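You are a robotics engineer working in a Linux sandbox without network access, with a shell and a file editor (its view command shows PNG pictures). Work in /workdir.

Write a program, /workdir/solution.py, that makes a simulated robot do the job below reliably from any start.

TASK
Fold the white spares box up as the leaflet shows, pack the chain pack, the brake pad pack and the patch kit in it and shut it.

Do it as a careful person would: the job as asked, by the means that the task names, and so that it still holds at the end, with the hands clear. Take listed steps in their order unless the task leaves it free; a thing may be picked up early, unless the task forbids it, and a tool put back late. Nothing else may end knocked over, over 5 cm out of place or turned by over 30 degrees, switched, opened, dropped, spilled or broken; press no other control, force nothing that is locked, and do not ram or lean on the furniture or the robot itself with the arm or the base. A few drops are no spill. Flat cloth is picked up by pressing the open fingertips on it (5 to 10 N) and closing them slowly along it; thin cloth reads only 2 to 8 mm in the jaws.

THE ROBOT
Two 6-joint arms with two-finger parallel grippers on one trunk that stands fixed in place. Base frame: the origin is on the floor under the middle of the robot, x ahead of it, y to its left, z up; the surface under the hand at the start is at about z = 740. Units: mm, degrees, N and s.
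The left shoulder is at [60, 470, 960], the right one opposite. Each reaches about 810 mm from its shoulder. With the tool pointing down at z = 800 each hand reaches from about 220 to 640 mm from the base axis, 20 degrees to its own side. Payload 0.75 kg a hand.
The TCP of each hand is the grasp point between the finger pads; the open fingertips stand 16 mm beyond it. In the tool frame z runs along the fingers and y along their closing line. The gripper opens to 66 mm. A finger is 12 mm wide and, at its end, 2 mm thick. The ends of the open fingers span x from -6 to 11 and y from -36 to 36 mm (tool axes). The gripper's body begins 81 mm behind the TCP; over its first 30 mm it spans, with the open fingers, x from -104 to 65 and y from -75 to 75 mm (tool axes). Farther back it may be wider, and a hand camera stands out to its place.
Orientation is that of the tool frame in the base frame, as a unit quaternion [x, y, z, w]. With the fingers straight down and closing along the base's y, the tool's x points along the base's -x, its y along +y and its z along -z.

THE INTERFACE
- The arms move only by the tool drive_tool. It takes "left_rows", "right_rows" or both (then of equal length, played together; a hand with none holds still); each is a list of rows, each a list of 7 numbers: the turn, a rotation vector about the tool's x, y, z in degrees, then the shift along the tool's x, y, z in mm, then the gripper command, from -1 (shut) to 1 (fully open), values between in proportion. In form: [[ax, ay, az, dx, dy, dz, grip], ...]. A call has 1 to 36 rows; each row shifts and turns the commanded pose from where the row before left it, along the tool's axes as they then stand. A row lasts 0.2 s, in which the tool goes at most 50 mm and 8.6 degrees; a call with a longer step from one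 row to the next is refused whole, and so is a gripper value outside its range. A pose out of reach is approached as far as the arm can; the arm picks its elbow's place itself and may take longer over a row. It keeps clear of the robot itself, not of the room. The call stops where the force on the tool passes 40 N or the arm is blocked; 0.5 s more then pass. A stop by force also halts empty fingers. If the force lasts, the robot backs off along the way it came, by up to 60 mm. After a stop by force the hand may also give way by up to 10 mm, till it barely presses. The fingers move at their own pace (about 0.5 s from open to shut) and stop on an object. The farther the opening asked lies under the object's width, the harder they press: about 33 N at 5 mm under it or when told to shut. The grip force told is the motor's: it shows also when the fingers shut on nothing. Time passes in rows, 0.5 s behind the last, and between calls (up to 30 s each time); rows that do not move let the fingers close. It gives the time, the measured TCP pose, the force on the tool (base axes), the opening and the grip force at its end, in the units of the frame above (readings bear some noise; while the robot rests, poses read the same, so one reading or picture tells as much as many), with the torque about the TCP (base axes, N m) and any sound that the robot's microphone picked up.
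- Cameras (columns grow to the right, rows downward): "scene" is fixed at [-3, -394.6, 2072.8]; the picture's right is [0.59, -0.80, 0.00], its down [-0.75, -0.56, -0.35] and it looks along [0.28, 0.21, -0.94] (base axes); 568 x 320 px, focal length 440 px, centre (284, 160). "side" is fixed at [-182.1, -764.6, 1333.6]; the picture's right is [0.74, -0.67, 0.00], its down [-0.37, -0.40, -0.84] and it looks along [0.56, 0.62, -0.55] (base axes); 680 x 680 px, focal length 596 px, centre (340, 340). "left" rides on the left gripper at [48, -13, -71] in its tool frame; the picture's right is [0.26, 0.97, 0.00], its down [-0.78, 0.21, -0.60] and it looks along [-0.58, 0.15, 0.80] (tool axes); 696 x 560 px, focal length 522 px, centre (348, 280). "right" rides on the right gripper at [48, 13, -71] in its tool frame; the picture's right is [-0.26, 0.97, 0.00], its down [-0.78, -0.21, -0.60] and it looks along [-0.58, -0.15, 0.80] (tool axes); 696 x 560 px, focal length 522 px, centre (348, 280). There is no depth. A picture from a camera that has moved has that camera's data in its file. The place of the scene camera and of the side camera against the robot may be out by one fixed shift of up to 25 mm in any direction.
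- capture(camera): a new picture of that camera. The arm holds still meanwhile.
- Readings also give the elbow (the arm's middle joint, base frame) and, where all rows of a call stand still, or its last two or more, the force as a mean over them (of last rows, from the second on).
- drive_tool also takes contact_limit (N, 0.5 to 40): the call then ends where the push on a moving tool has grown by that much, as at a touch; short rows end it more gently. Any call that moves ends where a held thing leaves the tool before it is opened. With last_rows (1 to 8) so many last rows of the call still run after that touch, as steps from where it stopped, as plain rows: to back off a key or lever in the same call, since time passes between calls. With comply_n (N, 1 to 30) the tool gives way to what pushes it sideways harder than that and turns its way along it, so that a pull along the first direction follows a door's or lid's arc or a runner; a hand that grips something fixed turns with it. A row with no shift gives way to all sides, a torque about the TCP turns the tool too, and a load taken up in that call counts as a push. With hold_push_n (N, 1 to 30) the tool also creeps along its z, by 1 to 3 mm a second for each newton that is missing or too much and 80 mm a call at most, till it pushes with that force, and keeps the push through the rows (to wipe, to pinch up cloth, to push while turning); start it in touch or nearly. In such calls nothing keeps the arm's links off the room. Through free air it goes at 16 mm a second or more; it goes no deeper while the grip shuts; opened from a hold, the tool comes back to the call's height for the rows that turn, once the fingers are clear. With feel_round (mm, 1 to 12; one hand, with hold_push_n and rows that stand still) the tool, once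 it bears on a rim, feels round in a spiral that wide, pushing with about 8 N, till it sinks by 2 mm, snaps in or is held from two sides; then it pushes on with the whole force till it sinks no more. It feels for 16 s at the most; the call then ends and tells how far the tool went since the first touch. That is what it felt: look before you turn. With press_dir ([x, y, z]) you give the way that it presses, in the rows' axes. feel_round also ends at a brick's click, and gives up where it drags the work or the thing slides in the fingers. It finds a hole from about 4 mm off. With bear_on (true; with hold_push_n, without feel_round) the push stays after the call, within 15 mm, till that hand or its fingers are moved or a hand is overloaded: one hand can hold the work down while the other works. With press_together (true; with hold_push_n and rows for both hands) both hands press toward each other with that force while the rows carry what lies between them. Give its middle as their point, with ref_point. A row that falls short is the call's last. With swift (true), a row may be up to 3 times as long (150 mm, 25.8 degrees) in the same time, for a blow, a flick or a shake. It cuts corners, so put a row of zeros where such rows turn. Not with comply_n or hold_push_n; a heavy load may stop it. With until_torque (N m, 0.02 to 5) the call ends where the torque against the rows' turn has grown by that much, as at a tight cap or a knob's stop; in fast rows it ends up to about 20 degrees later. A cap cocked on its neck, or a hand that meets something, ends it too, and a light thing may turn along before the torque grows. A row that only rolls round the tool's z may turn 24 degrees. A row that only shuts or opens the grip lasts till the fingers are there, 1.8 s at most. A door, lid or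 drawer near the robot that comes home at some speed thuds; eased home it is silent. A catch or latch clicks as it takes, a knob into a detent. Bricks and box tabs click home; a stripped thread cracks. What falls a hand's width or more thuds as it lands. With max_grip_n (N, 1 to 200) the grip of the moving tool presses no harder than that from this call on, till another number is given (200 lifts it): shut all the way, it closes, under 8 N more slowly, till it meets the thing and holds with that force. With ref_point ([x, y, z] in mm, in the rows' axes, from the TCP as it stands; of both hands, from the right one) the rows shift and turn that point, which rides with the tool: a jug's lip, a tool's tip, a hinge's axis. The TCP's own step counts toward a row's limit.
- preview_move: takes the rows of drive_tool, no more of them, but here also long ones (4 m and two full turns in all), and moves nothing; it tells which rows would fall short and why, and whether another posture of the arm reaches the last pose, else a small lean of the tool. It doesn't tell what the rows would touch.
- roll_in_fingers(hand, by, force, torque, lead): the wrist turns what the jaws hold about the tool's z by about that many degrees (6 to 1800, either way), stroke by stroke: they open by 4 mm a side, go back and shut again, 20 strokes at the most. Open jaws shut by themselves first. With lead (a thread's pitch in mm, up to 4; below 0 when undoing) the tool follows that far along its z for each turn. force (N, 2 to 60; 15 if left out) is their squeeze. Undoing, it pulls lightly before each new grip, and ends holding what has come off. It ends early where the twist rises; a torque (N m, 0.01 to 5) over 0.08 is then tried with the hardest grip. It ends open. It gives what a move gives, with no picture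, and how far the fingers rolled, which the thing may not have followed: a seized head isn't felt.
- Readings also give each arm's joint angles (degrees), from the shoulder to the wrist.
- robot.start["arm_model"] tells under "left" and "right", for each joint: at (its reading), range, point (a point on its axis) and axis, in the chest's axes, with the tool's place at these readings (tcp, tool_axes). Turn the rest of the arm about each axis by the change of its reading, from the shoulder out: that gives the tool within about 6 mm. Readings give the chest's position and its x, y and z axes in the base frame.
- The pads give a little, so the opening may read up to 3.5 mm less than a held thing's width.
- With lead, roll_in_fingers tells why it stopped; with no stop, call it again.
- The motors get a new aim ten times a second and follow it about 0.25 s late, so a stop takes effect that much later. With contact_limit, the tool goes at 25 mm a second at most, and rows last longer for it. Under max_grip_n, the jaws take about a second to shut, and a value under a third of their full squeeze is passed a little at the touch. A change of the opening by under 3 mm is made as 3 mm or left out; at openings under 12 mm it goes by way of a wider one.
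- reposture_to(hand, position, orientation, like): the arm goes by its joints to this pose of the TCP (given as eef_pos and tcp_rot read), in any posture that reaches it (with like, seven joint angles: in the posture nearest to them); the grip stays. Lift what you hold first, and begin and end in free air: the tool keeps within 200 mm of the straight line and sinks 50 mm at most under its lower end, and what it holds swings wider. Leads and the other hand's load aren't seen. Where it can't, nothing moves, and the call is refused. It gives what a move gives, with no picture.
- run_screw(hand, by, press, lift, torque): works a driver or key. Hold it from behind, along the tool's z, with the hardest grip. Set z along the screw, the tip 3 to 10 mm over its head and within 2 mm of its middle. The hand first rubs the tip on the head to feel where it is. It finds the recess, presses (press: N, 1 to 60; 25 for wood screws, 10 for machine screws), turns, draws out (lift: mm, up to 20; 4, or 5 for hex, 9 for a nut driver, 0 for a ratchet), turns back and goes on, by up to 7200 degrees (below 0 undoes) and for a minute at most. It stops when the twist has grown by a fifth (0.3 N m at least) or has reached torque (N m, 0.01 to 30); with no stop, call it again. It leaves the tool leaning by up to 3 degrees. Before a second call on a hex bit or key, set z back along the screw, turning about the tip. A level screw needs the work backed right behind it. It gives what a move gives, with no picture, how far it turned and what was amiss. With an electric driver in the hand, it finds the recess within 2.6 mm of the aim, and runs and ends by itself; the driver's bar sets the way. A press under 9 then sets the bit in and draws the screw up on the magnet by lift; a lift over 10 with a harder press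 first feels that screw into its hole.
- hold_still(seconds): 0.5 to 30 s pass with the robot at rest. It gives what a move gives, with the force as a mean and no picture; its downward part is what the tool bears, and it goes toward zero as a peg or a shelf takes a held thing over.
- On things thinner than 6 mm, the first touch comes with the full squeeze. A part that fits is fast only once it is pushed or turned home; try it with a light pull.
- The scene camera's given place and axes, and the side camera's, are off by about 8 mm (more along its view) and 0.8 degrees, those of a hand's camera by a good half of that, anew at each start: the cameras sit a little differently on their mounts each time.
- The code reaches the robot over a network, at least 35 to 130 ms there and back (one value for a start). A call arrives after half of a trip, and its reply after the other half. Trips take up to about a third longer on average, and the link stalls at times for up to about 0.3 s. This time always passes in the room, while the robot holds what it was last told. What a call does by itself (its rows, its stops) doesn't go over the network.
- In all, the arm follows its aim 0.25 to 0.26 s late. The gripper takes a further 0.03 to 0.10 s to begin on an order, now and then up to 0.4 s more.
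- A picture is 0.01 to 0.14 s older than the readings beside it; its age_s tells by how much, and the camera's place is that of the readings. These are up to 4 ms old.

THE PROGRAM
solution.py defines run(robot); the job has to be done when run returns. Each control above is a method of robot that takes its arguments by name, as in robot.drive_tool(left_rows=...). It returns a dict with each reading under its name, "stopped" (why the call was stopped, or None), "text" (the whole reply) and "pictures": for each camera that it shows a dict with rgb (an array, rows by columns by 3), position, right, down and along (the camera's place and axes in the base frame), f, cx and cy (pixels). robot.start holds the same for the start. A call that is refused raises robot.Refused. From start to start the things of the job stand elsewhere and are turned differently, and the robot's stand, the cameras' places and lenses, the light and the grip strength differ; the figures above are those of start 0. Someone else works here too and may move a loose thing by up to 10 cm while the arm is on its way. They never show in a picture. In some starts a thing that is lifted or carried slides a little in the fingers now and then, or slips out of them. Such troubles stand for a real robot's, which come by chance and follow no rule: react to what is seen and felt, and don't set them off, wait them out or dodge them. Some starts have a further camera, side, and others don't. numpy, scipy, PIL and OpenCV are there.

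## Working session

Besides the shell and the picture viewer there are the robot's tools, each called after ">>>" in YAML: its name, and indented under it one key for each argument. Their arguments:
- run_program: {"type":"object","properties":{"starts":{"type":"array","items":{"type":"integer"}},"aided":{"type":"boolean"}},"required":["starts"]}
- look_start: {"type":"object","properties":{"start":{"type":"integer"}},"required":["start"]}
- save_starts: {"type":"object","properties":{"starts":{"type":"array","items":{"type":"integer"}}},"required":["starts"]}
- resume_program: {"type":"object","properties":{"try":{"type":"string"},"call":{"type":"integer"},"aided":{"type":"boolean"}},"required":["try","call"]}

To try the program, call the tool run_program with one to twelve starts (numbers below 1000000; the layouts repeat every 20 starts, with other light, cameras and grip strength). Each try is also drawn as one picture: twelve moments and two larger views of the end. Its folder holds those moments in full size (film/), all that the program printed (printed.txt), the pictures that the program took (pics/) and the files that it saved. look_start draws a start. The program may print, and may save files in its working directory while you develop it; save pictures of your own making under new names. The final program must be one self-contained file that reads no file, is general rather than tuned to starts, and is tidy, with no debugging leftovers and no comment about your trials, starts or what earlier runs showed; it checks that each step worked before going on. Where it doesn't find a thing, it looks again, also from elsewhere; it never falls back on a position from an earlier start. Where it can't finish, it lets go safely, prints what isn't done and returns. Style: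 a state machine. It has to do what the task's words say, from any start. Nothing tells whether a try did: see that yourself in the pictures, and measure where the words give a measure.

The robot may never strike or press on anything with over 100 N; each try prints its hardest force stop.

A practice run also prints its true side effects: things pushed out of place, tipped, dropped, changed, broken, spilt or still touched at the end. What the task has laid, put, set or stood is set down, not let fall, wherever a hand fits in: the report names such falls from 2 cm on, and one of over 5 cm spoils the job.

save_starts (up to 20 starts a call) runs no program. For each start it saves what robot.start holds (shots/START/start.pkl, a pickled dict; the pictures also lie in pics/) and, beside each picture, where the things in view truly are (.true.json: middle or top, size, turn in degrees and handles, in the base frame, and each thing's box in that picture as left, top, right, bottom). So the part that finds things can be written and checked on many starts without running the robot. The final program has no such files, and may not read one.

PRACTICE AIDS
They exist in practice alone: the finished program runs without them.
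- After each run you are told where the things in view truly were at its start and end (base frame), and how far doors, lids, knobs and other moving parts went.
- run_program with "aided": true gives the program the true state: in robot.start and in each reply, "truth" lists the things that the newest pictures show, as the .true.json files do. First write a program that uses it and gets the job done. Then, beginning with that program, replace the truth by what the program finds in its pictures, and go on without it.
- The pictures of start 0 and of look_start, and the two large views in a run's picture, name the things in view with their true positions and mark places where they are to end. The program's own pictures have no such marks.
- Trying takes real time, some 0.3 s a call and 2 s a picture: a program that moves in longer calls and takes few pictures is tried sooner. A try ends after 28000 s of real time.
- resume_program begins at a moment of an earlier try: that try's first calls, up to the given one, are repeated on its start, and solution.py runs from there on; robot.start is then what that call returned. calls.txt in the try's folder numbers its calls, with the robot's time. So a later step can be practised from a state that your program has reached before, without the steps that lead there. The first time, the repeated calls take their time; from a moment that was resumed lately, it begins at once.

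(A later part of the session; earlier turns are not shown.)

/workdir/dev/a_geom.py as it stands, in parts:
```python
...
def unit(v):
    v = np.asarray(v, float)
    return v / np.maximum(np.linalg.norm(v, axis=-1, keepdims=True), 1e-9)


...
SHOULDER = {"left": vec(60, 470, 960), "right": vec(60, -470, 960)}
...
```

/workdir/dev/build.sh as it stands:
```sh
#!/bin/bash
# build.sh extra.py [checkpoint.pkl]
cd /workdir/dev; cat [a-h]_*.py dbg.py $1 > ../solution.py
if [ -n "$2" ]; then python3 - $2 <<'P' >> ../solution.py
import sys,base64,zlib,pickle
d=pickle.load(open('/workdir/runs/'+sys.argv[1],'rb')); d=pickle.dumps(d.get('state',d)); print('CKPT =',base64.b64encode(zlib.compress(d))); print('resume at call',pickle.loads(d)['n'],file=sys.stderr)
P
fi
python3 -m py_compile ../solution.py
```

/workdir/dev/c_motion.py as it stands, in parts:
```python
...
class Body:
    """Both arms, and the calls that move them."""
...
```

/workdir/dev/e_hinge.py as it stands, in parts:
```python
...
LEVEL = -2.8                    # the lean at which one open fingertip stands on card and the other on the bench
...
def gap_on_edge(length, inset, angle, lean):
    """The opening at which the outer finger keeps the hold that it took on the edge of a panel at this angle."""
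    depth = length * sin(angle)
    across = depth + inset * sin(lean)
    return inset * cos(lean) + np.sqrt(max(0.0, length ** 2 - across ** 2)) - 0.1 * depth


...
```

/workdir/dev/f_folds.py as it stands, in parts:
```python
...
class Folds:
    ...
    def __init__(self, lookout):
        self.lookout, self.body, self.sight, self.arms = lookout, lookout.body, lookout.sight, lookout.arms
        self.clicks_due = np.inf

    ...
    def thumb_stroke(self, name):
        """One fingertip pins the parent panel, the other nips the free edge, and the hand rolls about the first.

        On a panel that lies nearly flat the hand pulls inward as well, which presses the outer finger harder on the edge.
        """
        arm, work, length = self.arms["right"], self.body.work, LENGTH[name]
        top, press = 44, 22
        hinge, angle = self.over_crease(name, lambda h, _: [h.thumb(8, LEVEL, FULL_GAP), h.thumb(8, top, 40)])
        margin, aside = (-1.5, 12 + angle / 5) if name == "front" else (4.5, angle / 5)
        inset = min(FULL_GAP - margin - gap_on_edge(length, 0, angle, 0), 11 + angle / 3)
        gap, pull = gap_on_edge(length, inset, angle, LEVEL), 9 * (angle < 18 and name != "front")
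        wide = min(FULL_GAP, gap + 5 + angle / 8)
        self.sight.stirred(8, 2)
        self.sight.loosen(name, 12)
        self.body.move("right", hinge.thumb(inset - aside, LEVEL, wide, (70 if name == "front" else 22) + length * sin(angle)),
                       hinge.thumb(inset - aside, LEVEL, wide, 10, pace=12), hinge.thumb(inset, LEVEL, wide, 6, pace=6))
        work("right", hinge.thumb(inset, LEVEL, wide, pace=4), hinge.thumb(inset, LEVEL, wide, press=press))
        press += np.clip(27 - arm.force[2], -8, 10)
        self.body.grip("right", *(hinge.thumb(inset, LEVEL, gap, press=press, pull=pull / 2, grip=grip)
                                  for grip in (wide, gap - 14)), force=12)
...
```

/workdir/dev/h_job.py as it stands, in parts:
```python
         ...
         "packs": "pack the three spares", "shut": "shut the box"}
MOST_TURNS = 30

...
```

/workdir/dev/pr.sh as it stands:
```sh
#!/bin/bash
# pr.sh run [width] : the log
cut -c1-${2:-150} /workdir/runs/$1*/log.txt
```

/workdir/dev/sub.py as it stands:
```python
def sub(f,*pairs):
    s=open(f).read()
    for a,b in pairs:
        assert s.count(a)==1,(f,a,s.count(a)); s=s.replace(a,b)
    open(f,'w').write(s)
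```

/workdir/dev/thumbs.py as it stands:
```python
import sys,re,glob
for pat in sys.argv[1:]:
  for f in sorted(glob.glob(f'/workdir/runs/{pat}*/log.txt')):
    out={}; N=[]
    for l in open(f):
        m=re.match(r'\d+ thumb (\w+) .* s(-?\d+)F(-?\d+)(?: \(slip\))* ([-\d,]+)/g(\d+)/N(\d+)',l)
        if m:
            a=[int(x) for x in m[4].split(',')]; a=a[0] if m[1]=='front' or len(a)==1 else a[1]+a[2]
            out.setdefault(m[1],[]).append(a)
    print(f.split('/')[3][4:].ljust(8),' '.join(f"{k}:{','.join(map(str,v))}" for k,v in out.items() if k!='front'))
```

>>> resume_program:
  try: "090_start16"
  call: 383
  aided: true

```text
start 16: the program crashed; ended at 970 s after 39 calls; force stops 1, the hardest at 41 N; side effects: none; picture: runs/097_start16/film.png
truly, at the start (base frame, mm): white spares box middle [375.0, -236.0, 741.0], turned -178.0 degrees; chain pack middle [466.0, 63.0, 759.0], turned -94.0 degrees; white spares box inside top [375.0, -237.0, 743.0], turned -178.0 degrees; brake pad pack middle [379.0, 71.0, 758.0], turned -97.0 degrees; patch kit middle [294.0, 79.0, 758.0], turned -101.0 degrees; white spares box left back ear middle [502.0, -338.0, 741.0], turned to 0.0 degrees (shut 90.0, open 0.0); white spares box back wall middle [379.0, -344.0, 741.0], turned to -0.0 degrees (shut 90.0, open 0.0); white spares box left side middle [498.0, -231.0, 741.0], turned to 0.0 degrees (shut 90.0, open 0.0); spares board middle [379.0, 71.0, 744.0], turned -95.0 degrees; white spares box left lid wing middle [496.0, -446.0, 741.0], turned to 0.0 degrees (shut 90.0, open 0.0); white spares box lid middle [383.0, -447.0, 741.0], turned to 0.0 degrees (shut 90.0, open 0.0); box leaflet middle [693.0, -220.0, 873.0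], turned -89.0 degrees; white spares box right back ear middle [256.0, -348.0, 741.0], turned to 0.0 degrees (shut 90.0, open 0.0); white spares box left front ear middle [494.0, -123.0, 741.0], turned to -0.0 degrees (shut 90.0, open 0.0); white spares box front wall middle [371.0, -127.0, 741.0], turned to -0.0 degrees (shut 90.0, open 0.0); white spares box right side middle [252.0, -240.0, 741.0], turned to 0.0 degrees (shut 90.0, open 0.0)
truly, at the end (base frame, mm): white spares box middle [391.0, -143.0, 742.0], turned -179.0 degrees; chain pack middle [466.0, 63.0, 759.0], turned -94.0 degrees; white spares box inside top [391.0, -144.0, 743.0], turned -179.0 degrees; brake pad pack middle [379.0, 71.0, 758.0], turned -97.0 degrees; patch kit middle [294.0, 79.0, 758.0], turned -101.0 degrees; white spares box right lid wing middle [283.0, -360.0, 742.0], turned to 0.6 degrees (shut 90.0, open 0.0); white spares box lid middle [396.0, -354.0, 741.0], turned to 0.0 degrees (shut 90.0, open 0.0); white spares box lid flap middle [398.0, -452.0, 742.0], turned to 0.1 degrees (shut 90.0, open 0.0); white spares box right back ear middle [326.0, -221.0, 768.0], turned to 92.5 degrees (shut 90.0, open 0.0); white spares box back wall middle [394.0, -251.0, 742.0], turned to -0.0 degrees (shut 90.0, open 0.0); white spares box left lid wing middle [508.0, -355.0, 742.0], turned to 2.3 degrees (shut 90.0, open 0.0); white spares box right side middle [295.0, -145.0, 768.0], turned to 89.4 degrees (shut 90.0, open 0.0); white spares box left back ear middle [460.0, -217.0, 768.0], turned to 93.9 degrees (shut 90.0, open 0.0); spares board middle [379.0, 71.0, 744.0], turned -95.0 degrees; white spares box left side middle [488.0, -141.0, 768.0], turned to 89.6 degrees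 (shut 90.0, open 0.0); white spares box inner wall middle [390.0, -68.0, 769.0], turned to 95.8 degrees (shut 90.0, open 0.0)
truly, parts that move: white spares box left back ear turns from 90 (shut) to 0 (open) degrees: 0 at the start, 0 to 93.9 on the way, 93.9 at the end; white spares box back wall turns from 90 (shut) to 0 (open) degrees: -0 at the start, -0.1 to -0 on the way, -0 at the end; white spares box left side turns from 90 (shut) to 0 (open) degrees: 0 at the start, 0 to 89.6 on the way, 89.6 at the end; white spares box left lid wing turns from 90 (shut) to 0 (open) degrees: 0 at the start, 0 to 2.3 on the way, 2.3 at the end; white spares box lid turns from 90 (shut) to 0 (open) degrees: 0 at the start, 0 to 0.1 on the way, 0 at the end; white spares box right back ear turns from 90 (shut) to 0 (open) degrees: 0 at the start, 0 to 92.5 on the way, 92.5 at the end; white spares box left front ear turns from 90 (shut) to 0 (open) degrees: -0 at the start, -0 to 89.6 on the way, 89.6 at the end; white spares box front wall turns from 90 (shut) to 0 (open) degrees: -0 at the start, -0 to 89.5 on the way, 89.5 at the end
Traceback (most recent call last):
  File "solution.py", line 2143, in run
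    if not begin(job): job.run()
           ~~~~~^^^^^
  File "solution.py", line 2178, in begin
    stroke(job, 'near wing', probe=True)
    ~~~~~~^^^^^^^^^^^^^^^^^^^^^^^^^^^^^^
  File "solution.py", line 2162, in stroke
    for lean in np.arange(-6, 0.1, 1): work("right", hinge.thumb(inset, lean, wide, press=press)); w(lean)
                                       ~~~~^^^^^^^^^^^^^^^^^^^^^^^^^^^^^^^^^^^^^^^^^^^^^^^^^^^^^^
  File "solution.py", line 843, in work
    self.together({hand: poses}, touching=True, **options)
    ~~~~~~~~~~~~~^^^^^^^^^^^^^^^^^^^^^^^^^^^^^^^^^^^^^^^^^
  File "solution.py", line 836, in together
    self.play(steps, aims, touching, options)
    ~~~~~~~~~^^^^^^^^^^^^^^^^^^^^^^^^^^^^^^^^
  File "solution.py", line 818, in play
    raise Setback(reply["stopped"]) if reply["stopped"] else OutOfReach("a pose is out of reach")
<run_path>.Setback: stopped in row 1 (right hand): the force on the tool passed its limit at 41 N (the readings are from after the stop); the commanded pose is now the measured one
```

```bash
cd /workdir/dev; ./pr.sh 097 1500 | tr ';' '\n' | head -32
```

```text
396  >   -6.0: 0.3 in3.4 out-1.8 g59.4 N0 F27 t0.85
 -5.0: 0.3 in2.7 out-1.9 g59.0 N0 F31 t0.82
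 -4.0: 0.3 in1.5 out-1.8 g60.1 N0 F16 t0.44
 -3.0: 0.3 in1.1 out-1.4 g60.8 N0 F14 t-0.57
 -2.0: 0.3 in1.2 out-0.6 g60.7 N0 F14 t-0.49
 -1.0: 0.3 in1.0 out0.5 g60.6 N0 F14 t-0.44
 0.0: 0.3 in1.0 out1.6 g60.5 N0 F12 t-0.41

405  >   -3.8: 0.3 in1.1 out-1.7 g50.2 N12 F16 t-0.16
 44.0: 2.3 in3.4 out29.3 g37.1 N0 F18 t-0.15

413 carry  > yaw=1 
x=391 y=-143 yaw=1 FBE=94 FS=90 FW=2 NBE=92 FFE=90 front=90 NS=89 inner=96 rim=83 NFE=90 -6.0: 0.6 in3.7 out-1.8 g61.4 N0 F28 t0.89
 
```

```bash
cd /workdir/dev; cat > /tmp/e.py <<'E'
from sub import sub
sub('f_folds.py', ('''        On a panel that lies nearly flat the hand pulls inward as well, which presses the outer finger harder on the edge.
''','''        On a flat panel that points away from the arm the hand pulls inward as well, which firms the hold on the edge.
        The pull is varied from one stroke to the next.
'''),
('''        gap, pull = gap_on_edge(length, inset, angle, LEVEL), 9 * (angle < 18 and name != "front")
''','''        gap, away = gap_on_edge(length, inset, angle, LEVEL), unit((hinge.origin - SHOULDER["right"]) * (1, 1, 0))
        pulls = (9, 9, 5, 12, 0) if hinge.out @ away > 0.4 else (0, 0, 4)
        pull = pulls[self.strokes[name] % len(pulls)] * (angle < 18 and name != "front")
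        self.strokes[name] += 1
'''),
('''        self.clicks_due = np.inf''','''        self.clicks_due, self.strokes = np.inf, Counter()'''))
sub('h_job.py', ('MOST_TURNS = 30','MOST_TURNS = 50'))
E
PYTHONPATH=. python3 /tmp/e.py; echo "STOP='done'" > z.py; ./build.sh z.py
```

```text
(no output)
```

>>> run_program:
  starts: [12,13,18,19,0,1,3]
  aided: true

```text
start 12: the program ran to its end; ended at 1443 s after 611 calls; force stops 1, the hardest at 40 N; side effects: none; picture: runs/098_start12/film.png
truly, at the start (base frame, mm): white spares box middle [422.0, -221.0, 741.0], turned 177.0 degrees; chain pack middle [494.0, 67.0, 759.0], turned -102.0 degrees; white spares box inside top [422.0, -222.0, 743.0], turned 177.0 degrees; brake pad pack middle [408.0, 87.0, 758.0], turned -105.0 degrees; patch kit middle [326.0, 106.0, 758.0], turned -109.0 degrees; white spares box back wall middle [416.0, -329.0, 741.0], turned to -0.0 degrees (shut 90.0, open 0.0); white spares box right side middle [299.0, -214.0, 741.0], turned to 0.0 degrees (shut 90.0, open 0.0); white spares box right back ear middle [293.0, -321.0, 741.0], turned to 0.0 degrees (shut 90.0, open 0.0); white spares box front wall middle [428.0, -113.0, 741.0], turned to -0.0 degrees (shut 90.0, open 0.0); white spares box left side middle [545.0, -227.0, 741.0], turned to 0.0 degrees (shut 90.0, open 0.0); white spares box left back ear middle [539.0, -335.0, 741.0], turned to 0.0 degrees (shut 90.0, open 0.0); white spares box lid middle [410.0, -432.0, 741.0], turned to 0.0 degrees (shut 90.0, open 0.0); white spares box right front ear middle [305.0, -106.0, 741.0], turned to -0.0 degrees (shut 90.0, open 0.0); white spares box wall top middle [429.0, -83.0, 741.0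], turned to -0.0 degrees (shut 90.0, open 0.0); white spares box right lid wing middle [298.0, -429.0, 741.0], turned to 0.0 degrees (shut 90.0, open 0.0); white spares box left front ear middle [551.0, -120.0, 741.0], turned to -0.0 degrees (shut 90.0, open 0.0)
truly, at the end (base frame, mm): white spares box middle [337.0, -109.0, 741.0], turned 177.0 degrees; chain pack middle [390.0, -115.0, 753.0], turned -95.0 degrees; white spares box inside top [337.0, -111.0, 743.0], turned 177.0 degrees; brake pad pack middle [279.0, -98.0, 752.0], turned -92.0 degrees; patch kit middle [334.0, -102.0, 752.0], turned -93.0 degrees; white spares box back wall middle [333.0, -192.0, 768.0], turned to 87.7 degrees (shut 90.0, open 0.0); white spares box right back ear middle [266.0, -184.0, 768.0], turned to 90.4 degrees (shut 90.0, open 0.0); white spares box left back ear middle [400.0, -191.0, 768.0], turned to 90.4 degrees (shut 90.0, open 0.0); white spares box lid middle [337.0, -116.0, 794.0], turned to 92.8 degrees (shut 90.0, open 0.0); spares board middle [408.0, 87.0, 744.0], turned -103.0 degrees; white spares box wall top middle [342.0, -31.0, 795.0], turned to 83.9 degrees (shut 90.0, open 0.0); white spares box right lid wing middle [247.0, -108.0, 773.0], turned to 96.3 degrees (shut 90.0, open 0.0); white spares box right side middle [241.0, -104.0, 768.0], turned to 89.7 degrees (shut 90.0, open 0.0); white spares box right front ear middle [274.0, -28.0, 768.0], turned to 89.6 degrees (shut 90.0, open 0.0); white spares box left lid wing middle [427.0, -118.0, 773.0], turned to 94.2 degrees (shut 90.0, open 0.0); white spares box front wall middle [342.0, -28.0, 768.0], turned to 89.5 degrees (shut 90.0, open 0.0)
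truly, parts that move: white spares box back wall turns from 90 (shut) to 0 (open) degrees: -0 at the start, -1.2 to 90.6 on the way, 87.7 at the end; white spares box right side turns from 90 (shut) to 0 (open) degrees: 0 at the start, 0 to 145.1 on the way, 89.7 at the end; white spares box right back ear turns from 90 (shut) to 0 (open) degrees: 0 at the start, -20.6 to 157.7 on the way, 90.4 at the end; white spares box front wall turns from 90 (shut) to 0 (open) degrees: -0 at the start, -2.3 to 90.5 on the way, 89.5 at the end; white spares box left side turns from 90 (shut) to 0 (open) degrees: 0 at the start, 0 to 148.4 on the way, 89.6 at the end; white spares box left back ear turns from 90 (shut) to 0 (open) degrees: 0 at the start, -28.7 to 158.3 on the way, 90.4 at the end; white spares box lid turns from 90 (shut) to 0 (open) degrees: 0 at the start, -0.3 to 92.9 on the way, 92.8 at the end; white spares box right front ear turns from 90 (shut) to 0 (open) degrees: -0 at the start, -20.4 to 150 on the way, 89.6 at the end
The box is folded, packed and shut.

start 13: the program ran to its end; ended at 1356 s after 553 calls; force stops 0; side effects: none; picture: runs/098_start13/film.png
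truly, at the start (base frame, mm): white spares box middle [375.0, -244.0, 741.0], turned -173.0 degrees; chain pack middle [452.0, 153.0, 759.0], turned -69.0 degrees; white spares box inside top [375.0, -246.0, 743.0], turned -173.0 degrees; brake pad pack middle [370.0, 123.0, 758.0], turned -72.0 degrees; patch kit middle [290.0, 95.0, 758.0], turned -76.0 degrees; white spares box back wall middle [387.0, -352.0, 741.0], turned to -0.0 degrees (shut 90.0, open 0.0); spares board middle [370.0, 123.0, 744.0], turned -70.0 degrees; white spares box left side middle [497.0, -230.0, 741.0], turned to 0.0 degrees (shut 90.0, open 0.0); white spares box right side middle [252.0, -258.0, 741.0], turned to 0.0 degrees (shut 90.0, open 0.0); white spares box left back ear middle [509.0, -337.0, 741.0], turned to 0.0 degrees (shut 90.0, open 0.0); white spares box right back ear middle [264.0, -365.0, 741.0], turned to 0.0 degrees (shut 90.0, open 0.0); white spares box front wall middle [362.0, -137.0, 741.0], turned to -0.0 degrees (shut 90.0, open 0.0); white spares box inner wall middle [356.0, -78.0, 741.0], turned to -0.0 degrees (shut 90.0, open 0.0); white spares box lid middle [398.0, -454.0, 741.0], turned to 0.0 degrees (shut 90.0, open 0.0); white spares box wall top middle [359.0, -107.0, 741.0], turned to -0.0 degrees (shut 90.0, open 0.0); white spares box left front ear middle [485.0, -123.0, 741.0], turned to -0.0 degrees (shut 90.0, open 0.0)
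truly, at the end (base frame, mm): white spares box middle [348.0, -130.0, 741.0], turned 177.0 degrees; chain pack middle [404.0, -133.0, 753.0], turned -93.0 degrees; white spares box inside top [348.0, -132.0, 743.0], turned 177.0 degrees; brake pad pack middle [295.0, -118.0, 752.0], turned -93.0 degrees; patch kit middle [348.0, -119.0, 752.0], turned -93.0 degrees; white spares box back wall middle [344.0, -213.0, 768.0], turned to 87.7 degrees (shut 90.0, open 0.0); white spares box right back ear middle [277.0, -205.0, 768.0], turned to 90.3 degrees (shut 90.0, open 0.0); spares board middle [370.0, 123.0, 744.0], turned -70.0 degrees; white spares box left back ear middle [412.0, -212.0, 768.0], turned to 89.6 degrees (shut 90.0, open 0.0); white spares box lid middle [348.0, -137.0, 793.0], turned to 93.1 degrees (shut 90.0, open 0.0); white spares box right lid wing middle [258.0, -130.0, 773.0], turned to 95.0 degrees (shut 90.0, open 0.0); white spares box right side middle [252.0, -125.0, 768.0], turned to 89.7 degrees (shut 90.0, open 0.0); white spares box left lid wing middle [438.0, -138.0, 773.0], turned to 94.6 degrees (shut 90.0, open 0.0); white spares box wall top middle [352.0, -52.0, 795.0], turned to 83.5 degrees (shut 90.0, open 0.0); white spares box left side middle [445.0, -135.0, 768.0], turned to 90.1 degrees (shut 90.0, open 0.0); white spares box right front ear middle [285.0, -48.0, 768.0], turned to 89.6 degrees (shut 90.0, open 0.0)
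truly, parts that move: white spares box back wall turns from 90 (shut) to 0 (open) degrees: -0 at the start, -6.4 to 90.5 on the way, 87.7 at the end; white spares box left side turns from 90 (shut) to 0 (open) degrees: 0 at the start, 0 to 145.7 on the way, 90.1 at the end; white spares box right side turns from 90 (shut) to 0 (open) degrees: 0 at the start, 0 to 144.9 on the way, 89.7 at the end; white spares box left back ear turns from 90 (shut) to 0 (open) degrees: 0 at the start, -22.1 to 154.8 on the way, 89.6 at the end; white spares box right back ear turns from 90 (shut) to 0 (open) degrees: 0 at the start, -20.2 to 157.8 on the way, 90.3 at the end; white spares box front wall turns from 90 (shut) to 0 (open) degrees: -0 at the start, -3.8 to 90.5 on the way, 89.5 at the end; white spares box inner wall turns from 90 (shut) to 0 (open) degrees: -0 at the start, -0 to 108.7 on the way, 95.7 at the end; white spares box lid turns from 90 (shut) to 0 (open) degrees: 0 at the start, -0.3 to 93.2 on the way, 93.1 at the end
The box is folded, packed and shut.

start 18: the program ran to its end; ended at 1358 s after 537 calls; force stops 0; side effects: none; picture: runs/098_start18/film.png
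truly, at the start (base frame, mm): white spares box middle [369.0, -249.0, 741.0], turned 179.0 degrees; chain pack middle [494.0, 96.0, 759.0], turned -82.0 degrees; white spares box inside top [369.0, -250.0, 743.0], turned 179.0 degrees; brake pad pack middle [406.0, 86.0, 758.0], turned -86.0 degrees; patch kit middle [322.0, 77.0, 758.0], turned -89.0 degrees; spares board middle [406.0, 86.0, 744.0], turned -84.0 degrees; white spares box right front ear middle [248.0, -140.0, 741.0], turned to -0.0 degrees (shut 90.0, open 0.0); white spares box front wall middle [371.0, -140.0, 741.0], turned to -0.0 degrees (shut 90.0, open 0.0); white spares box right side middle [246.0, -247.0, 741.0], turned to 0.0 degrees (shut 90.0, open 0.0); white spares box inner wall middle [371.0, -81.0, 741.0], turned to -0.0 degrees (shut 90.0, open 0.0); white spares box wall top middle [371.0, -110.0, 741.0], turned to -0.0 degrees (shut 90.0, open 0.0); white spares box right back ear middle [245.0, -355.0, 741.0], turned to 0.0 degrees (shut 90.0, open 0.0); white spares box back wall middle [368.0, -357.0, 741.0], turned to -0.0 degrees (shut 90.0, open 0.0); white spares box left front ear middle [494.0, -142.0, 741.0], turned to -0.0 degrees (shut 90.0, open 0.0); white spares box left side middle [493.0, -250.0, 741.0], turned to 0.0 degrees (shut 90.0, open 0.0); white spares box left back ear middle [491.0, -357.0, 741.0], turned to 0.0 degrees (shut 90.0, open 0.0)
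truly, at the end (base frame, mm): white spares box middle [351.0, -115.0, 741.0], turned 177.0 degrees; chain pack middle [400.0, -119.0, 753.0], turned -94.0 degrees; white spares box inside top [351.0, -116.0, 743.0], turned 177.0 degrees; brake pad pack middle [292.0, -102.0, 752.0], turned -91.0 degrees; patch kit middle [346.0, -105.0, 752.0], turned -93.0 degrees; white spares box back wall middle [346.0, -197.0, 768.0], turned to 87.8 degrees (shut 90.0, open 0.0); white spares box right back ear middle [279.0, -188.0, 768.0], turned to 90.8 degrees (shut 90.0, open 0.0); white spares box left back ear middle [413.0, -196.0, 768.0], turned to 90.9 degrees (shut 90.0, open 0.0); white spares box lid middle [350.0, -122.0, 793.0], turned to 93.1 degrees (shut 90.0, open 0.0); spares board middle [406.0, 86.0, 744.0], turned -84.0 degrees; white spares box right lid wing middle [261.0, -113.0, 773.0], turned to 96.5 degrees (shut 90.0, open 0.0); white spares box wall top middle [355.0, -36.0, 795.0], turned to 85.1 degrees (shut 90.0, open 0.0); white spares box right side middle [254.0, -109.0, 768.0], turned to 89.7 degrees (shut 90.0, open 0.0); white spares box left lid wing middle [441.0, -124.0, 773.0], turned to 94.9 degrees (shut 90.0, open 0.0); white spares box right front ear middle [288.0, -32.0, 768.0], turned to 89.6 degrees (shut 90.0, open 0.0); white spares box front wall middle [355.0, -33.0, 768.0], turned to 89.5 degrees (shut 90.0, open 0.0)
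truly, parts that move: white spares box right front ear turns from 90 (shut) to 0 (open) degrees: -0 at the start, -23.6 to 150.1 on the way, 89.6 at the end; white spares box front wall turns from 90 (shut) to 0 (open) degrees: -0 at the start, -2.3 to 90.5 on the way, 89.5 at the end; white spares box right side turns from 90 (shut) to 0 (open) degrees: 0 at the start, 0 to 146.3 on the way, 89.7 at the end; white spares box inner wall turns from 90 (shut) to 0 (open) degrees: -0 at the start, -0 to 109.8 on the way, 94.1 at the end; white spares box wall top turns from 90 (shut) to 0 (open) degrees: -0 at the start, -0.1 to 137.7 on the way, 85.1 at the end; white spares box right back ear turns from 90 (shut) to 0 (open) degrees: 0 at the start, -23.9 to 157.9 on the way, 90.8 at the end; white spares box back wall turns from 90 (shut) to 0 (open) degrees: -0 at the start, -0.8 to 90.6 on the way, 87.8 at the end; white spares box left front ear turns from 90 (shut) to 0 (open) degrees: -0 at the start, -24.8 to 150.3 on the way, 89.6 at the end
The box is folded, packed and shut.

start 19: the program ran to its end; ended at 2919 s after 1118 calls; force stops 2, the hardest at 48 N; side effects: none; picture: runs/098_start19/film.png
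truly, at the start (base frame, mm): white spares box middle [366.0, -224.0, 741.0], turned -180.0 degrees; chain pack middle [461.0, 97.0, 759.0], turned -106.0 degrees; white spares box inside top [366.0, -225.0, 743.0], turned -180.0 degrees; brake pad pack middle [377.0, 123.0, 758.0], turned -110.0 degrees; patch kit middle [296.0, 149.0, 758.0], turned -113.0 degrees; white spares box right front ear middle [243.0, -116.0, 741.0], turned to -0.0 degrees (shut 90.0, open 0.0); spares board middle [377.0, 123.0, 744.0], turned -108.0 degrees; white spares box front wall middle [366.0, -115.0, 741.0], turned to -0.0 degrees (shut 90.0, open 0.0); white spares box right side middle [243.0, -224.0, 741.0], turned to 0.0 degrees (shut 90.0, open 0.0); white spares box wall top middle [366.0, -85.0, 741.0], turned to -0.0 degrees (shut 90.0, open 0.0); white spares box inner wall middle [365.0, -56.0, 741.0], turned to -0.0 degrees (shut 90.0, open 0.0); white spares box right back ear middle [243.0, -331.0, 741.0], turned to 0.0 degrees (shut 90.0, open 0.0); white spares box left front ear middle [489.0, -116.0, 741.0], turned to -0.0 degrees (shut 90.0, open 0.0); white spares box back wall middle [366.0, -332.0, 741.0], turned to -0.0 degrees (shut 90.0, open 0.0); white spares box left side middle [489.0, -223.0, 741.0], turned to 0.0 degrees (shut 90.0, open 0.0); white spares box left back ear middle [489.0, -331.0, 741.0], turned to 0.0 degrees (shut 90.0, open 0.0)
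truly, at the end (base frame, mm): white spares box middle [370.0, -93.0, 741.0], turned -165.0 degrees; chain pack middle [460.0, 98.0, 759.0], turned -108.0 degrees; white spares box inside top [371.0, -94.0, 743.0], turned -165.0 degrees; brake pad pack middle [377.0, 123.0, 758.0], turned -110.0 degrees; patch kit middle [296.0, 149.0, 758.0], turned -113.0 degrees; white spares box right lid wing middle [337.0, -320.0, 777.0], turned to 94.5 degrees (shut 90.0, open 0.0); white spares box lid flap middle [444.0, -373.0, 786.0], turned to 75.3 degrees (shut 90.0, open 0.0); white spares box lid middle [424.0, -296.0, 756.0], turned to -1.4 degrees (shut 90.0, open 0.0); white spares box right back ear middle [325.0, -184.0, 768.0], turned to 92.4 degrees (shut 90.0, open 0.0); spares board middle [377.0, 123.0, 744.0], turned -108.0 degrees; white spares box left lid wing middle [511.0, -275.0, 777.0], turned to 96.2 degrees (shut 90.0, open 0.0); white spares box back wall middle [398.0, -197.0, 745.0], turned to 7.3 degrees (shut 90.0, open 0.0); white spares box left back ear middle [455.0, -150.0, 768.0], turned to 91.7 degrees (shut 90.0, open 0.0); white spares box wall top middle [350.0, -17.0, 795.0], turned to 85.0 degrees (shut 90.0, open 0.0); white spares box right side middle [277.0, -117.0, 768.0], turned to 89.4 degrees (shut 90.0, open 0.0); white spares box front wall middle [350.0, -14.0, 768.0], turned to 89.5 degrees (shut 90.0, open 0.0)
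truly, parts that move: white spares box right front ear turns from 90 (shut) to 0 (open) degrees: -0 at the start, -30 to 154 on the way, 89.6 at the end; white spares box front wall turns from 90 (shut) to 0 (open) degrees: -0 at the start, -1.4 to 90.5 on the way, 89.5 at the end; white spares box right side turns from 90 (shut) to 0 (open) degrees: 0 at the start, 0 to 148.8 on the way, 89.4 at the end; white spares box wall top turns from 90 (shut) to 0 (open) degrees: -0 at the start, -0.1 to 135.8 on the way, 85 at the end; white spares box inner wall turns from 90 (shut) to 0 (open) degrees: -0 at the start, -0 to 108.5 on the way, 94.2 at the end; white spares box right back ear turns from 90 (shut) to 0 (open) degrees: 0 at the start, -30.4 to 158.2 on the way, 92.4 at the end; white spares box left front ear turns from 90 (shut) to 0 (open) degrees: -0 at the start, -36.8 to 150.2 on the way, 89.6 at the end; white spares box back wall turns from 90 (shut) to 0 (open) degrees: -0 at the start, -74.4 to 55.1 on the way, 7.3 at the end
Not done: raise the back wall and the lid; pack the three spares; shut the box.

start 0: the program ran to its end; ended at 1331 s after 531 calls; force stops 0; side effects: none; picture: runs/098_start0/film.png
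truly, at the start (base frame, mm): white spares box middle [374.0, -262.0, 741.0], turned -176.0 degrees; chain pack middle [496.0, 101.0, 759.0], turned -104.0 degrees; white spares box inside top [374.0, -264.0, 743.0], turned -176.0 degrees; brake pad pack middle [411.0, 125.0, 758.0], turned -108.0 degrees; patch kit middle [329.0, 148.0, 758.0], turned -111.0 degrees; spares board middle [411.0, 125.0, 744.0], turned -106.0 degrees; white spares box front wall middle [367.0, -154.0, 741.0], turned to -0.0 degrees (shut 90.0, open 0.0); white spares box left side middle [497.0, -254.0, 741.0], turned to 0.0 degrees (shut 90.0, open 0.0); white spares box back wall middle [381.0, -370.0, 741.0], turned to -0.0 degrees (shut 90.0, open 0.0); white spares box right side middle [251.0, -271.0, 741.0], turned to 0.0 degrees (shut 90.0, open 0.0); white spares box wall top middle [365.0, -124.0, 741.0], turned to -0.0 degrees (shut 90.0, open 0.0); white spares box inner wall middle [363.0, -95.0, 741.0], turned to -0.0 degrees (shut 90.0, open 0.0); white spares box left front ear middle [489.0, -146.0, 741.0], turned to -0.0 degrees (shut 90.0, open 0.0); white spares box left back ear middle [504.0, -361.0, 741.0], turned to 0.0 degrees (shut 90.0, open 0.0); white spares box right front ear middle [244.0, -163.0, 741.0], turned to -0.0 degrees (shut 90.0, open 0.0); white spares box right back ear middle [259.0, -378.0, 741.0], turned to 0.0 degrees (shut 90.0, open 0.0)
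truly, at the end (base frame, mm): white spares box middle [351.0, -123.0, 741.0], turned 177.0 degrees; brake pad pack middle [298.0, -110.0, 752.0], turned -91.0 degrees; patch kit middle [351.0, -113.0, 752.0], turned -93.0 degrees; white spares box back wall middle [347.0, -206.0, 768.0], turned to 87.8 degrees (shut 90.0, open 0.0); white spares box right back ear middle [280.0, -197.0, 768.0], turned to 90.6 degrees (shut 90.0, open 0.0); white spares box left back ear middle [414.0, -205.0, 768.0], turned to 89.6 degrees (shut 90.0, open 0.0); white spares box lid middle [351.0, -130.0, 793.0], turned to 93.1 degrees (shut 90.0, open 0.0); spares board middle [411.0, 125.0, 744.0], turned -106.0 degrees; white spares box right lid wing middle [261.0, -123.0, 773.0], turned to 94.8 degrees (shut 90.0, open 0.0); white spares box right side middle [254.0, -118.0, 768.0], turned to 89.7 degrees (shut 90.0, open 0.0); white spares box wall top middle [355.0, -45.0, 795.0], turned to 84.3 degrees (shut 90.0, open 0.0); white spares box left lid wing middle [441.0, -131.0, 773.0], turned to 93.2 degrees (shut 90.0, open 0.0); white spares box left side middle [447.0, -128.0, 768.0], turned to 90.2 degrees (shut 90.0, open 0.0); white spares box right front ear middle [288.0, -41.0, 768.0], turned to 89.6 degrees (shut 90.0, open 0.0); white spares box front wall middle [355.0, -41.0, 768.0], turned to 89.5 degrees (shut 90.0, open 0.0); white spares box inner wall middle [355.0, -48.0, 769.0], turned to 94.8 degrees (shut 90.0, open 0.0)
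truly, parts that move: white spares box front wall turns from 90 (shut) to 0 (open) degrees: -0 at the start, -2.8 to 90.5 on the way, 89.5 at the end; white spares box left side turns from 90 (shut) to 0 (open) degrees: 0 at the start, 0 to 147.6 on the way, 90.2 at the end; white spares box back wall turns from 90 (shut) to 0 (open) degrees: -0 at the start, -1.2 to 90.5 on the way, 87.8 at the end; white spares box right side turns from 90 (shut) to 0 (open) degrees: 0 at the start, 0 to 144.4 on the way, 89.7 at the end; white spares box wall top turns from 90 (shut) to 0 (open) degrees: -0 at the start, -0.1 to 136.6 on the way, 84.3 at the end; white spares box inner wall turns from 90 (shut) to 0 (open) degrees: -0 at the start, -0 to 104 on the way, 94.8 at the end; white spares box left front ear turns from 90 (shut) to 0 (open) degrees: -0 at the start, -27.5 to 149.9 on the way, 89.6 at the end; white spares box left back ear turns from 90 (shut) to 0 (open) degrees: 0 at the start, -27.8 to 157.3 on the way, 89.6 at the end
The box is folded, packed and shut.

start 1: the program ran to its end; ended at 1448 s after 591 calls; force stops 0; side effects: none; picture: runs/098_start1/film.png
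truly, at the start (base frame, mm): white spares box middle [431.0, -94.0, 741.0], turned 152.0 degrees; chain pack middle [488.0, 261.0, 759.0], turned -96.0 degrees; white spares box inside top [430.0, -96.0, 743.0], turned 152.0 degrees; brake pad pack middle [400.0, 273.0, 758.0], turned -99.0 degrees; patch kit middle [316.0, 284.0, 758.0], turned -103.0 degrees; white spares box right side middle [322.0, -37.0, 741.0], turned to 0.0 degrees (shut 90.0, open 0.0); spares board middle [400.0, 273.0, 744.0], turned -97.0 degrees; white spares box right back ear middle [272.0, -132.0, 741.0], turned to 0.0 degrees (shut 90.0, open 0.0); white spares box right front ear middle [372.0, 58.0, 741.0], turned to -0.0 degrees (shut 90.0, open 0.0); white spares box back wall middle [380.0, -190.0, 741.0], turned to -0.0 degrees (shut 90.0, open 0.0); white spares box front wall middle [481.0, 2.0, 741.0], turned to -0.0 degrees (shut 90.0, open 0.0); white spares box right lid wing middle [231.0, -231.0, 741.0], turned to 0.0 degrees (shut 90.0, open 0.0); white spares box wall top middle [495.0, 28.0, 741.0], turned to -0.0 degrees (shut 90.0, open 0.0); white spares box inner wall middle [509.0, 54.0, 741.0], turned to -0.0 degrees (shut 90.0, open 0.0); white spares box lid middle [332.0, -281.0, 741.0], turned to -0.0 degrees (shut 90.0, open 0.0); white spares box left side middle [540.0, -152.0, 741.0], turned to 0.0 degrees (shut 90.0, open 0.0)
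truly, at the end (base frame, mm): white spares box middle [352.0, -122.0, 741.0], turned 177.0 degrees; chain pack middle [403.0, -126.0, 753.0], turned -93.0 degrees; white spares box inside top [351.0, -124.0, 743.0], turned 177.0 degrees; brake pad pack middle [292.0, -110.0, 752.0], turned -92.0 degrees; patch kit middle [346.0, -114.0, 752.0], turned -91.0 degrees; white spares box back wall middle [348.0, -205.0, 768.0], turned to 87.8 degrees (shut 90.0, open 0.0); white spares box right back ear middle [281.0, -197.0, 768.0], turned to 90.3 degrees (shut 90.0, open 0.0); white spares box left back ear middle [415.0, -203.0, 768.0], turned to 90.4 degrees (shut 90.0, open 0.0); spares board middle [400.0, 273.0, 744.0], turned -97.0 degrees; white spares box lid middle [351.0, -129.0, 793.0], turned to 93.4 degrees (shut 90.0, open 0.0); white spares box right lid wing middle [262.0, -123.0, 773.0], turned to 97.0 degrees (shut 90.0, open 0.0); white spares box right side middle [255.0, -118.0, 768.0], turned to 89.6 degrees (shut 90.0, open 0.0); white spares box left lid wing middle [441.0, -131.0, 773.0], turned to 95.3 degrees (shut 90.0, open 0.0); white spares box wall top middle [355.0, -44.0, 795.0], turned to 83.8 degrees (shut 90.0, open 0.0); white spares box left side middle [448.0, -127.0, 768.0], turned to 89.6 degrees (shut 90.0, open 0.0); white spares box right front ear middle [288.0, -41.0, 768.0], turned to 89.6 degrees (shut 90.0, open 0.0)
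truly, parts that move: white spares box right side turns from 90 (shut) to 0 (open) degrees: 0 at the start, 0 to 145.4 on the way, 89.6 at the end; white spares box right back ear turns from 90 (shut) to 0 (open) degrees: 0 at the start, -21.1 to 157.9 on the way, 90.3 at the end; white spares box right front ear turns from 90 (shut) to 0 (open) degrees: -0 at the start, -20.9 to 150.1 on the way, 89.6 at the end; white spares box back wall turns from 90 (shut) to 0 (open) degrees: -0 at the start, -0.4 to 90.5 on the way, 87.8 at the end; white spares box front wall turns from 90 (shut) to 0 (open) degrees: -0 at the start, -2.9 to 90.5 on the way, 89.5 at the end; white spares box right lid wing turns from 90 (shut) to 0 (open) degrees: 0 at the start, 0 to 162.1 on the way, 97 at the end; white spares box wall top turns from 90 (shut) to 0 (open) degrees: -0 at the start, -0.1 to 132.8 on the way, 83.8 at the end; white spares box inner wall turns from 90 (shut) to 0 (open) degrees: -0 at the start, -0 to 105.5 on the way, 95.4 at the end
The box is folded, packed and shut.

start 3: the program ran to its end; ended at 1650 s after 700 calls; force stops 2, the hardest at 40 N; side effects: none; picture: runs/098_start3/film.png
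truly, at the start (base frame, mm): white spares box middle [412.0, -222.0, 741.0], turned 174.0 degrees; chain pack middle [454.0, 134.0, 759.0], turned -82.0 degrees; white spares box inside top [411.0, -224.0, 743.0], turned 174.0 degrees; brake pad pack middle [366.0, 124.0, 758.0], turned -86.0 degrees; patch kit middle [282.0, 115.0, 758.0], turned -89.0 degrees; spares board middle [366.0, 124.0, 744.0], turned -84.0 degrees; white spares box inner wall middle [430.0, -55.0, 741.0], turned to -0.0 degrees (shut 90.0, open 0.0); white spares box wall top middle [426.0, -85.0, 741.0], turned to -0.0 degrees (shut 90.0, open 0.0); white spares box right front ear middle [301.0, -102.0, 741.0], turned to -0.0 degrees (shut 90.0, open 0.0); white spares box front wall middle [423.0, -114.0, 741.0], turned to -0.0 degrees (shut 90.0, open 0.0); white spares box right side middle [289.0, -209.0, 741.0], turned to 0.0 degrees (shut 90.0, open 0.0); white spares box back wall middle [400.0, -330.0, 741.0], turned to -0.0 degrees (shut 90.0, open 0.0); white spares box right back ear middle [278.0, -316.0, 741.0], turned to 0.0 degrees (shut 90.0, open 0.0); white spares box left side middle [534.0, -235.0, 741.0], turned to 0.0 degrees (shut 90.0, open 0.0); white spares box left front ear middle [545.0, -128.0, 741.0], turned to -0.0 degrees (shut 90.0, open 0.0); white spares box left back ear middle [522.0, -342.0, 741.0], turned to 0.0 degrees (shut 90.0, open 0.0)
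truly, at the end (base frame, mm): white spares box middle [352.0, -125.0, 741.0], turned 177.0 degrees; chain pack middle [405.0, -131.0, 753.0], turned -96.0 degrees; white spares box inside top [352.0, -127.0, 743.0], turned 177.0 degrees; brake pad pack middle [295.0, -113.0, 752.0], turned -93.0 degrees; patch kit middle [349.0, -116.0, 752.0], turned -92.0 degrees; white spares box back wall middle [347.0, -208.0, 768.0], turned to 87.8 degrees (shut 90.0, open 0.0); white spares box right back ear middle [280.0, -200.0, 768.0], turned to 89.7 degrees (shut 90.0, open 0.0); spares board middle [366.0, 124.0, 744.0], turned -84.0 degrees; white spares box left back ear middle [414.0, -207.0, 768.0], turned to 89.6 degrees (shut 90.0, open 0.0); white spares box lid middle [351.0, -132.0, 792.0], turned to 94.2 degrees (shut 90.0, open 0.0); white spares box right lid wing middle [261.0, -125.0, 771.0], turned to 95.2 degrees (shut 90.0, open 0.0); white spares box right side middle [255.0, -120.0, 768.0], turned to 89.7 degrees (shut 90.0, open 0.0); white spares box wall top middle [356.0, -47.0, 795.0], turned to 85.1 degrees (shut 90.0, open 0.0); white spares box left lid wing middle [442.0, -135.0, 771.0], turned to 94.8 degrees (shut 90.0, open 0.0); white spares box left side middle [448.0, -130.0, 768.0], turned to 90.1 degrees (shut 90.0, open 0.0); white spares box right front ear middle [289.0, -43.0, 768.0], turned to 89.6 degrees (shut 90.0, open 0.0)
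truly, parts that move: white spares box inner wall turns from 90 (shut) to 0 (open) degrees: -0 at the start, -0.4 to 109.1 on the way, 94.1 at the end; white spares box wall top turns from 90 (shut) to 0 (open) degrees: -0 at the start, -0.7 to 132.4 on the way, 85.1 at the end; white spares box right front ear turns from 90 (shut) to 0 (open) degrees: -0 at the start, -19.3 to 150.6 on the way, 89.6 at the end; white spares box front wall turns from 90 (shut) to 0 (open) degrees: -0 at the start, -3.3 to 90.4 on the way, 89.5 at the end; white spares box right side turns from 90 (shut) to 0 (open) degrees: 0 at the start, 0 to 144.7 on the way, 89.7 at the end; white spares box back wall turns from 90 (shut) to 0 (open) degrees: -0 at the start, -1.5 to 90.6 on the way, 87.8 at the end; white spares box right back ear turns from 90 (shut) to 0 (open) degrees: 0 at the start, -19.6 to 159.3 on the way, 89.7 at the end; white spares box left side turns from 90 (shut) to 0 (open) degrees: 0 at the start, 0 to 159.8 on the way, 90.1 at the end
The box is folded, packed and shut.
```

```bash
cd /workdir/dev; ./pr.sh 098_start19 170 | tail -70
```

```text
380 carry  > x=341 y=-132 yaw=-2 |
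== turned @396 t=1051 <389l rim-15 > a:71,81,15/89,89 g66N0i87 [ 3.  5. -5.] b:78,80,33/91,91 g46N7i50 e:89,97,62/90,91 g28N2i11
405 roll_  > NFE=90 front=90 rim=83 inner=96 | 1:89,90,73/90,90 g25N25i6 -14:89,71,104/90,89 g15N29i7 7:90,69,108/90,89 g12N28i5 -14:90,73,106/90,89 g16N29i7 7:90,81,98/9
== wings @408 t=1077
414 carry  > x=403 y=-137 yaw=-16 |
425 thumb FW  > x=399 FW=6  s2F21 6/g40/N0/A-18/F31
434 thumb FW  > x=390 y=-129 yaw=-20 FW=25  s3F19 52/g42/N7/A-14/F21
443 thumb FW  > x=386 yaw=-22 FW=37  s3F20 78/g35/N8/A-10/F20
451 fold_ FW  > y=-124 FW=84  a28 pk150 141/g17/N1/A-24/F8
459 fold_ FW  > FW=97  a50 pk163 162/g26/N0/A-49/F6
467 carry  > x=400 y=-138 yaw=2 
477 thumb NW  > x=404 NW=23  s2F27 55/g46/N7/A-7/F25
486 thumb NW  > NW=51  s2F28 100/g36/N0/A-19/F19
494 fold_ NW  > x=408 NW=82  a36 pk150 138/g22/N1/A-31/F10
502 fold_ NW  > NW=95  a50 pk163 159/g26/N0/A-46/F11
== flap @504 t=1304
511 thumb flap  > y=-130 flap=23  s1F18 50/g44/N6/A-0/F20
520 thumb flap  > flap=50  s3F22 99/g36/N0/A-14/F17
528 fold_ flap  > y=-125 flap=75  a34 pk132 128/g26/N0/A-30/F20
== lid @530 t=1369
536 carry  > x=354 yaw=-2 |
553 lift_  > back=7 lid=-1 
563 lift_  >  |
576 lift_  >  
586 lift_  >  
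596 lift_  >  |
609 lift_  >  |
622 lift_  > y=-121 |
635 lift_  >  |
648 lift_  > x=358 |
661 lift_  > yaw=1 
671 lift_  >  |
684 lift_  >  |
697 lift_  >  |
710 lift_  >  |
723 lift_  >  
733 lift_  >  |
746 lift_  >  
756 lift_  >  |
769 lift_  > yaw=3 |
782 lift_  > x=363 
792 lift_  > y=-116 
802 lift_  > yaw=6 
812 lift_  >  |
825 lift_  >  |
838 lift_  >  
848 lift_  > x=368 |
861 lift_  > yaw=8 |
874 lift_  >  
884 lift_  >  |
897 lift_  > y=-112 
907 lift_  >  |
920 lift_  > yaw=10 
930 lift_  >  |
943 lift_  > x=372 |
955 lift_  >  
965 lift_  >  
975 lift_  >  
985 lift_  >  |
998 lift_  > yaw=13 
1008 lift_  >  |
1021 lift_  >  |
1034 lift_  >  
1044 lift_  >  |
1057 lift_  >  |
1070 lift_  >  
1080 lift_  >  
1090 lift_  >  |
1103 lift_  > yaw=15 
x=370 y=-93 yaw=15 NFE=90 front=90 NS=89 rim=85 inner=94 NBE=92 FFE=90 back=7 FS=90 FBE=92 NW=94 flap=75 FW=96
```

```bash
cd /workdir; ls runs | tail -10; ls runs/098_start19 | head -30; wc -l dev/*.py
```

```text
095_start16
096_start16
097_start16
098_start0
098_start1
098_start12
098_start13
098_start18
098_start19
098_start3
calls.txt
ck_ears.pkl
ck_flap.pkl
ck_front.pkl
ck_lid.pkl
ck_rim.pkl
ck_sides.pkl
ck_turned.pkl
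ck_wings.pkl
film
film.png
lags.pkl
log.txt
look_003.pkl
look_006.pkl
look_008.pkl
look_010.pkl
look_012.pkl
look_014.pkl
look_017.pkl
look_019.pkl
look_021.pkl
look_023.pkl
look_028.pkl
look_030.pkl
look_037.pkl
look_039.pkl
look_046.pkl
look_048.pkl
look_053.pkl
   233 dev/a_geom.py
   311 dev/b_vision.py
    76 dev/b_wpacks.py
    36 dev/base0.py
    31 dev/bench.py
   237 dev/c_motion.py
     9 dev/crops.py
   235 dev/d_sight.py
   152 dev/dbg.py
    20 dev/e1.py
    22 dev/e2.py
    23 dev/e3.py
    19 dev/e4.py
    23 dev/e5.py
    27 dev/e6.py
    22 dev/e7.py
    99 dev/e_hinge.py
   451 dev/f_folds.py
    79 dev/fitblank.py
    53 dev/fitfinger.py
   132 dev/g_pack.py
   223 dev/h_job.py
    32 dev/kin.py
    79 dev/lib1.py
    13 dev/mont.py
    25 dev/p_arm.py
    21 dev/p_look.py
    29 dev/p_look2.py
    25 dev/replay.py
    10 dev/s1.py
    13 dev/s2.py
    42 dev/scan.py
     5 dev/sub.py
    14 dev/t_err.py
    30 dev/t_err2.py
    23 dev/t_err3.py
    17 dev/t_kp.py
     7 dev/t_kp2.py
    16 dev/t_kp3.py
    21 dev/t_lag.py
    13 dev/t_lag2.py
    13 dev/t_start.py
    10 dev/thumbs.py
    17 dev/util.py
    38 dev/x1.py
    19 dev/x2.py
    33 dev/x3.py
    70 dev/y0.py
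    79 dev/y1.py
    89 dev/y2.py
     1 dev/z.py
    14 dev/zoom.py
  3331 total
```

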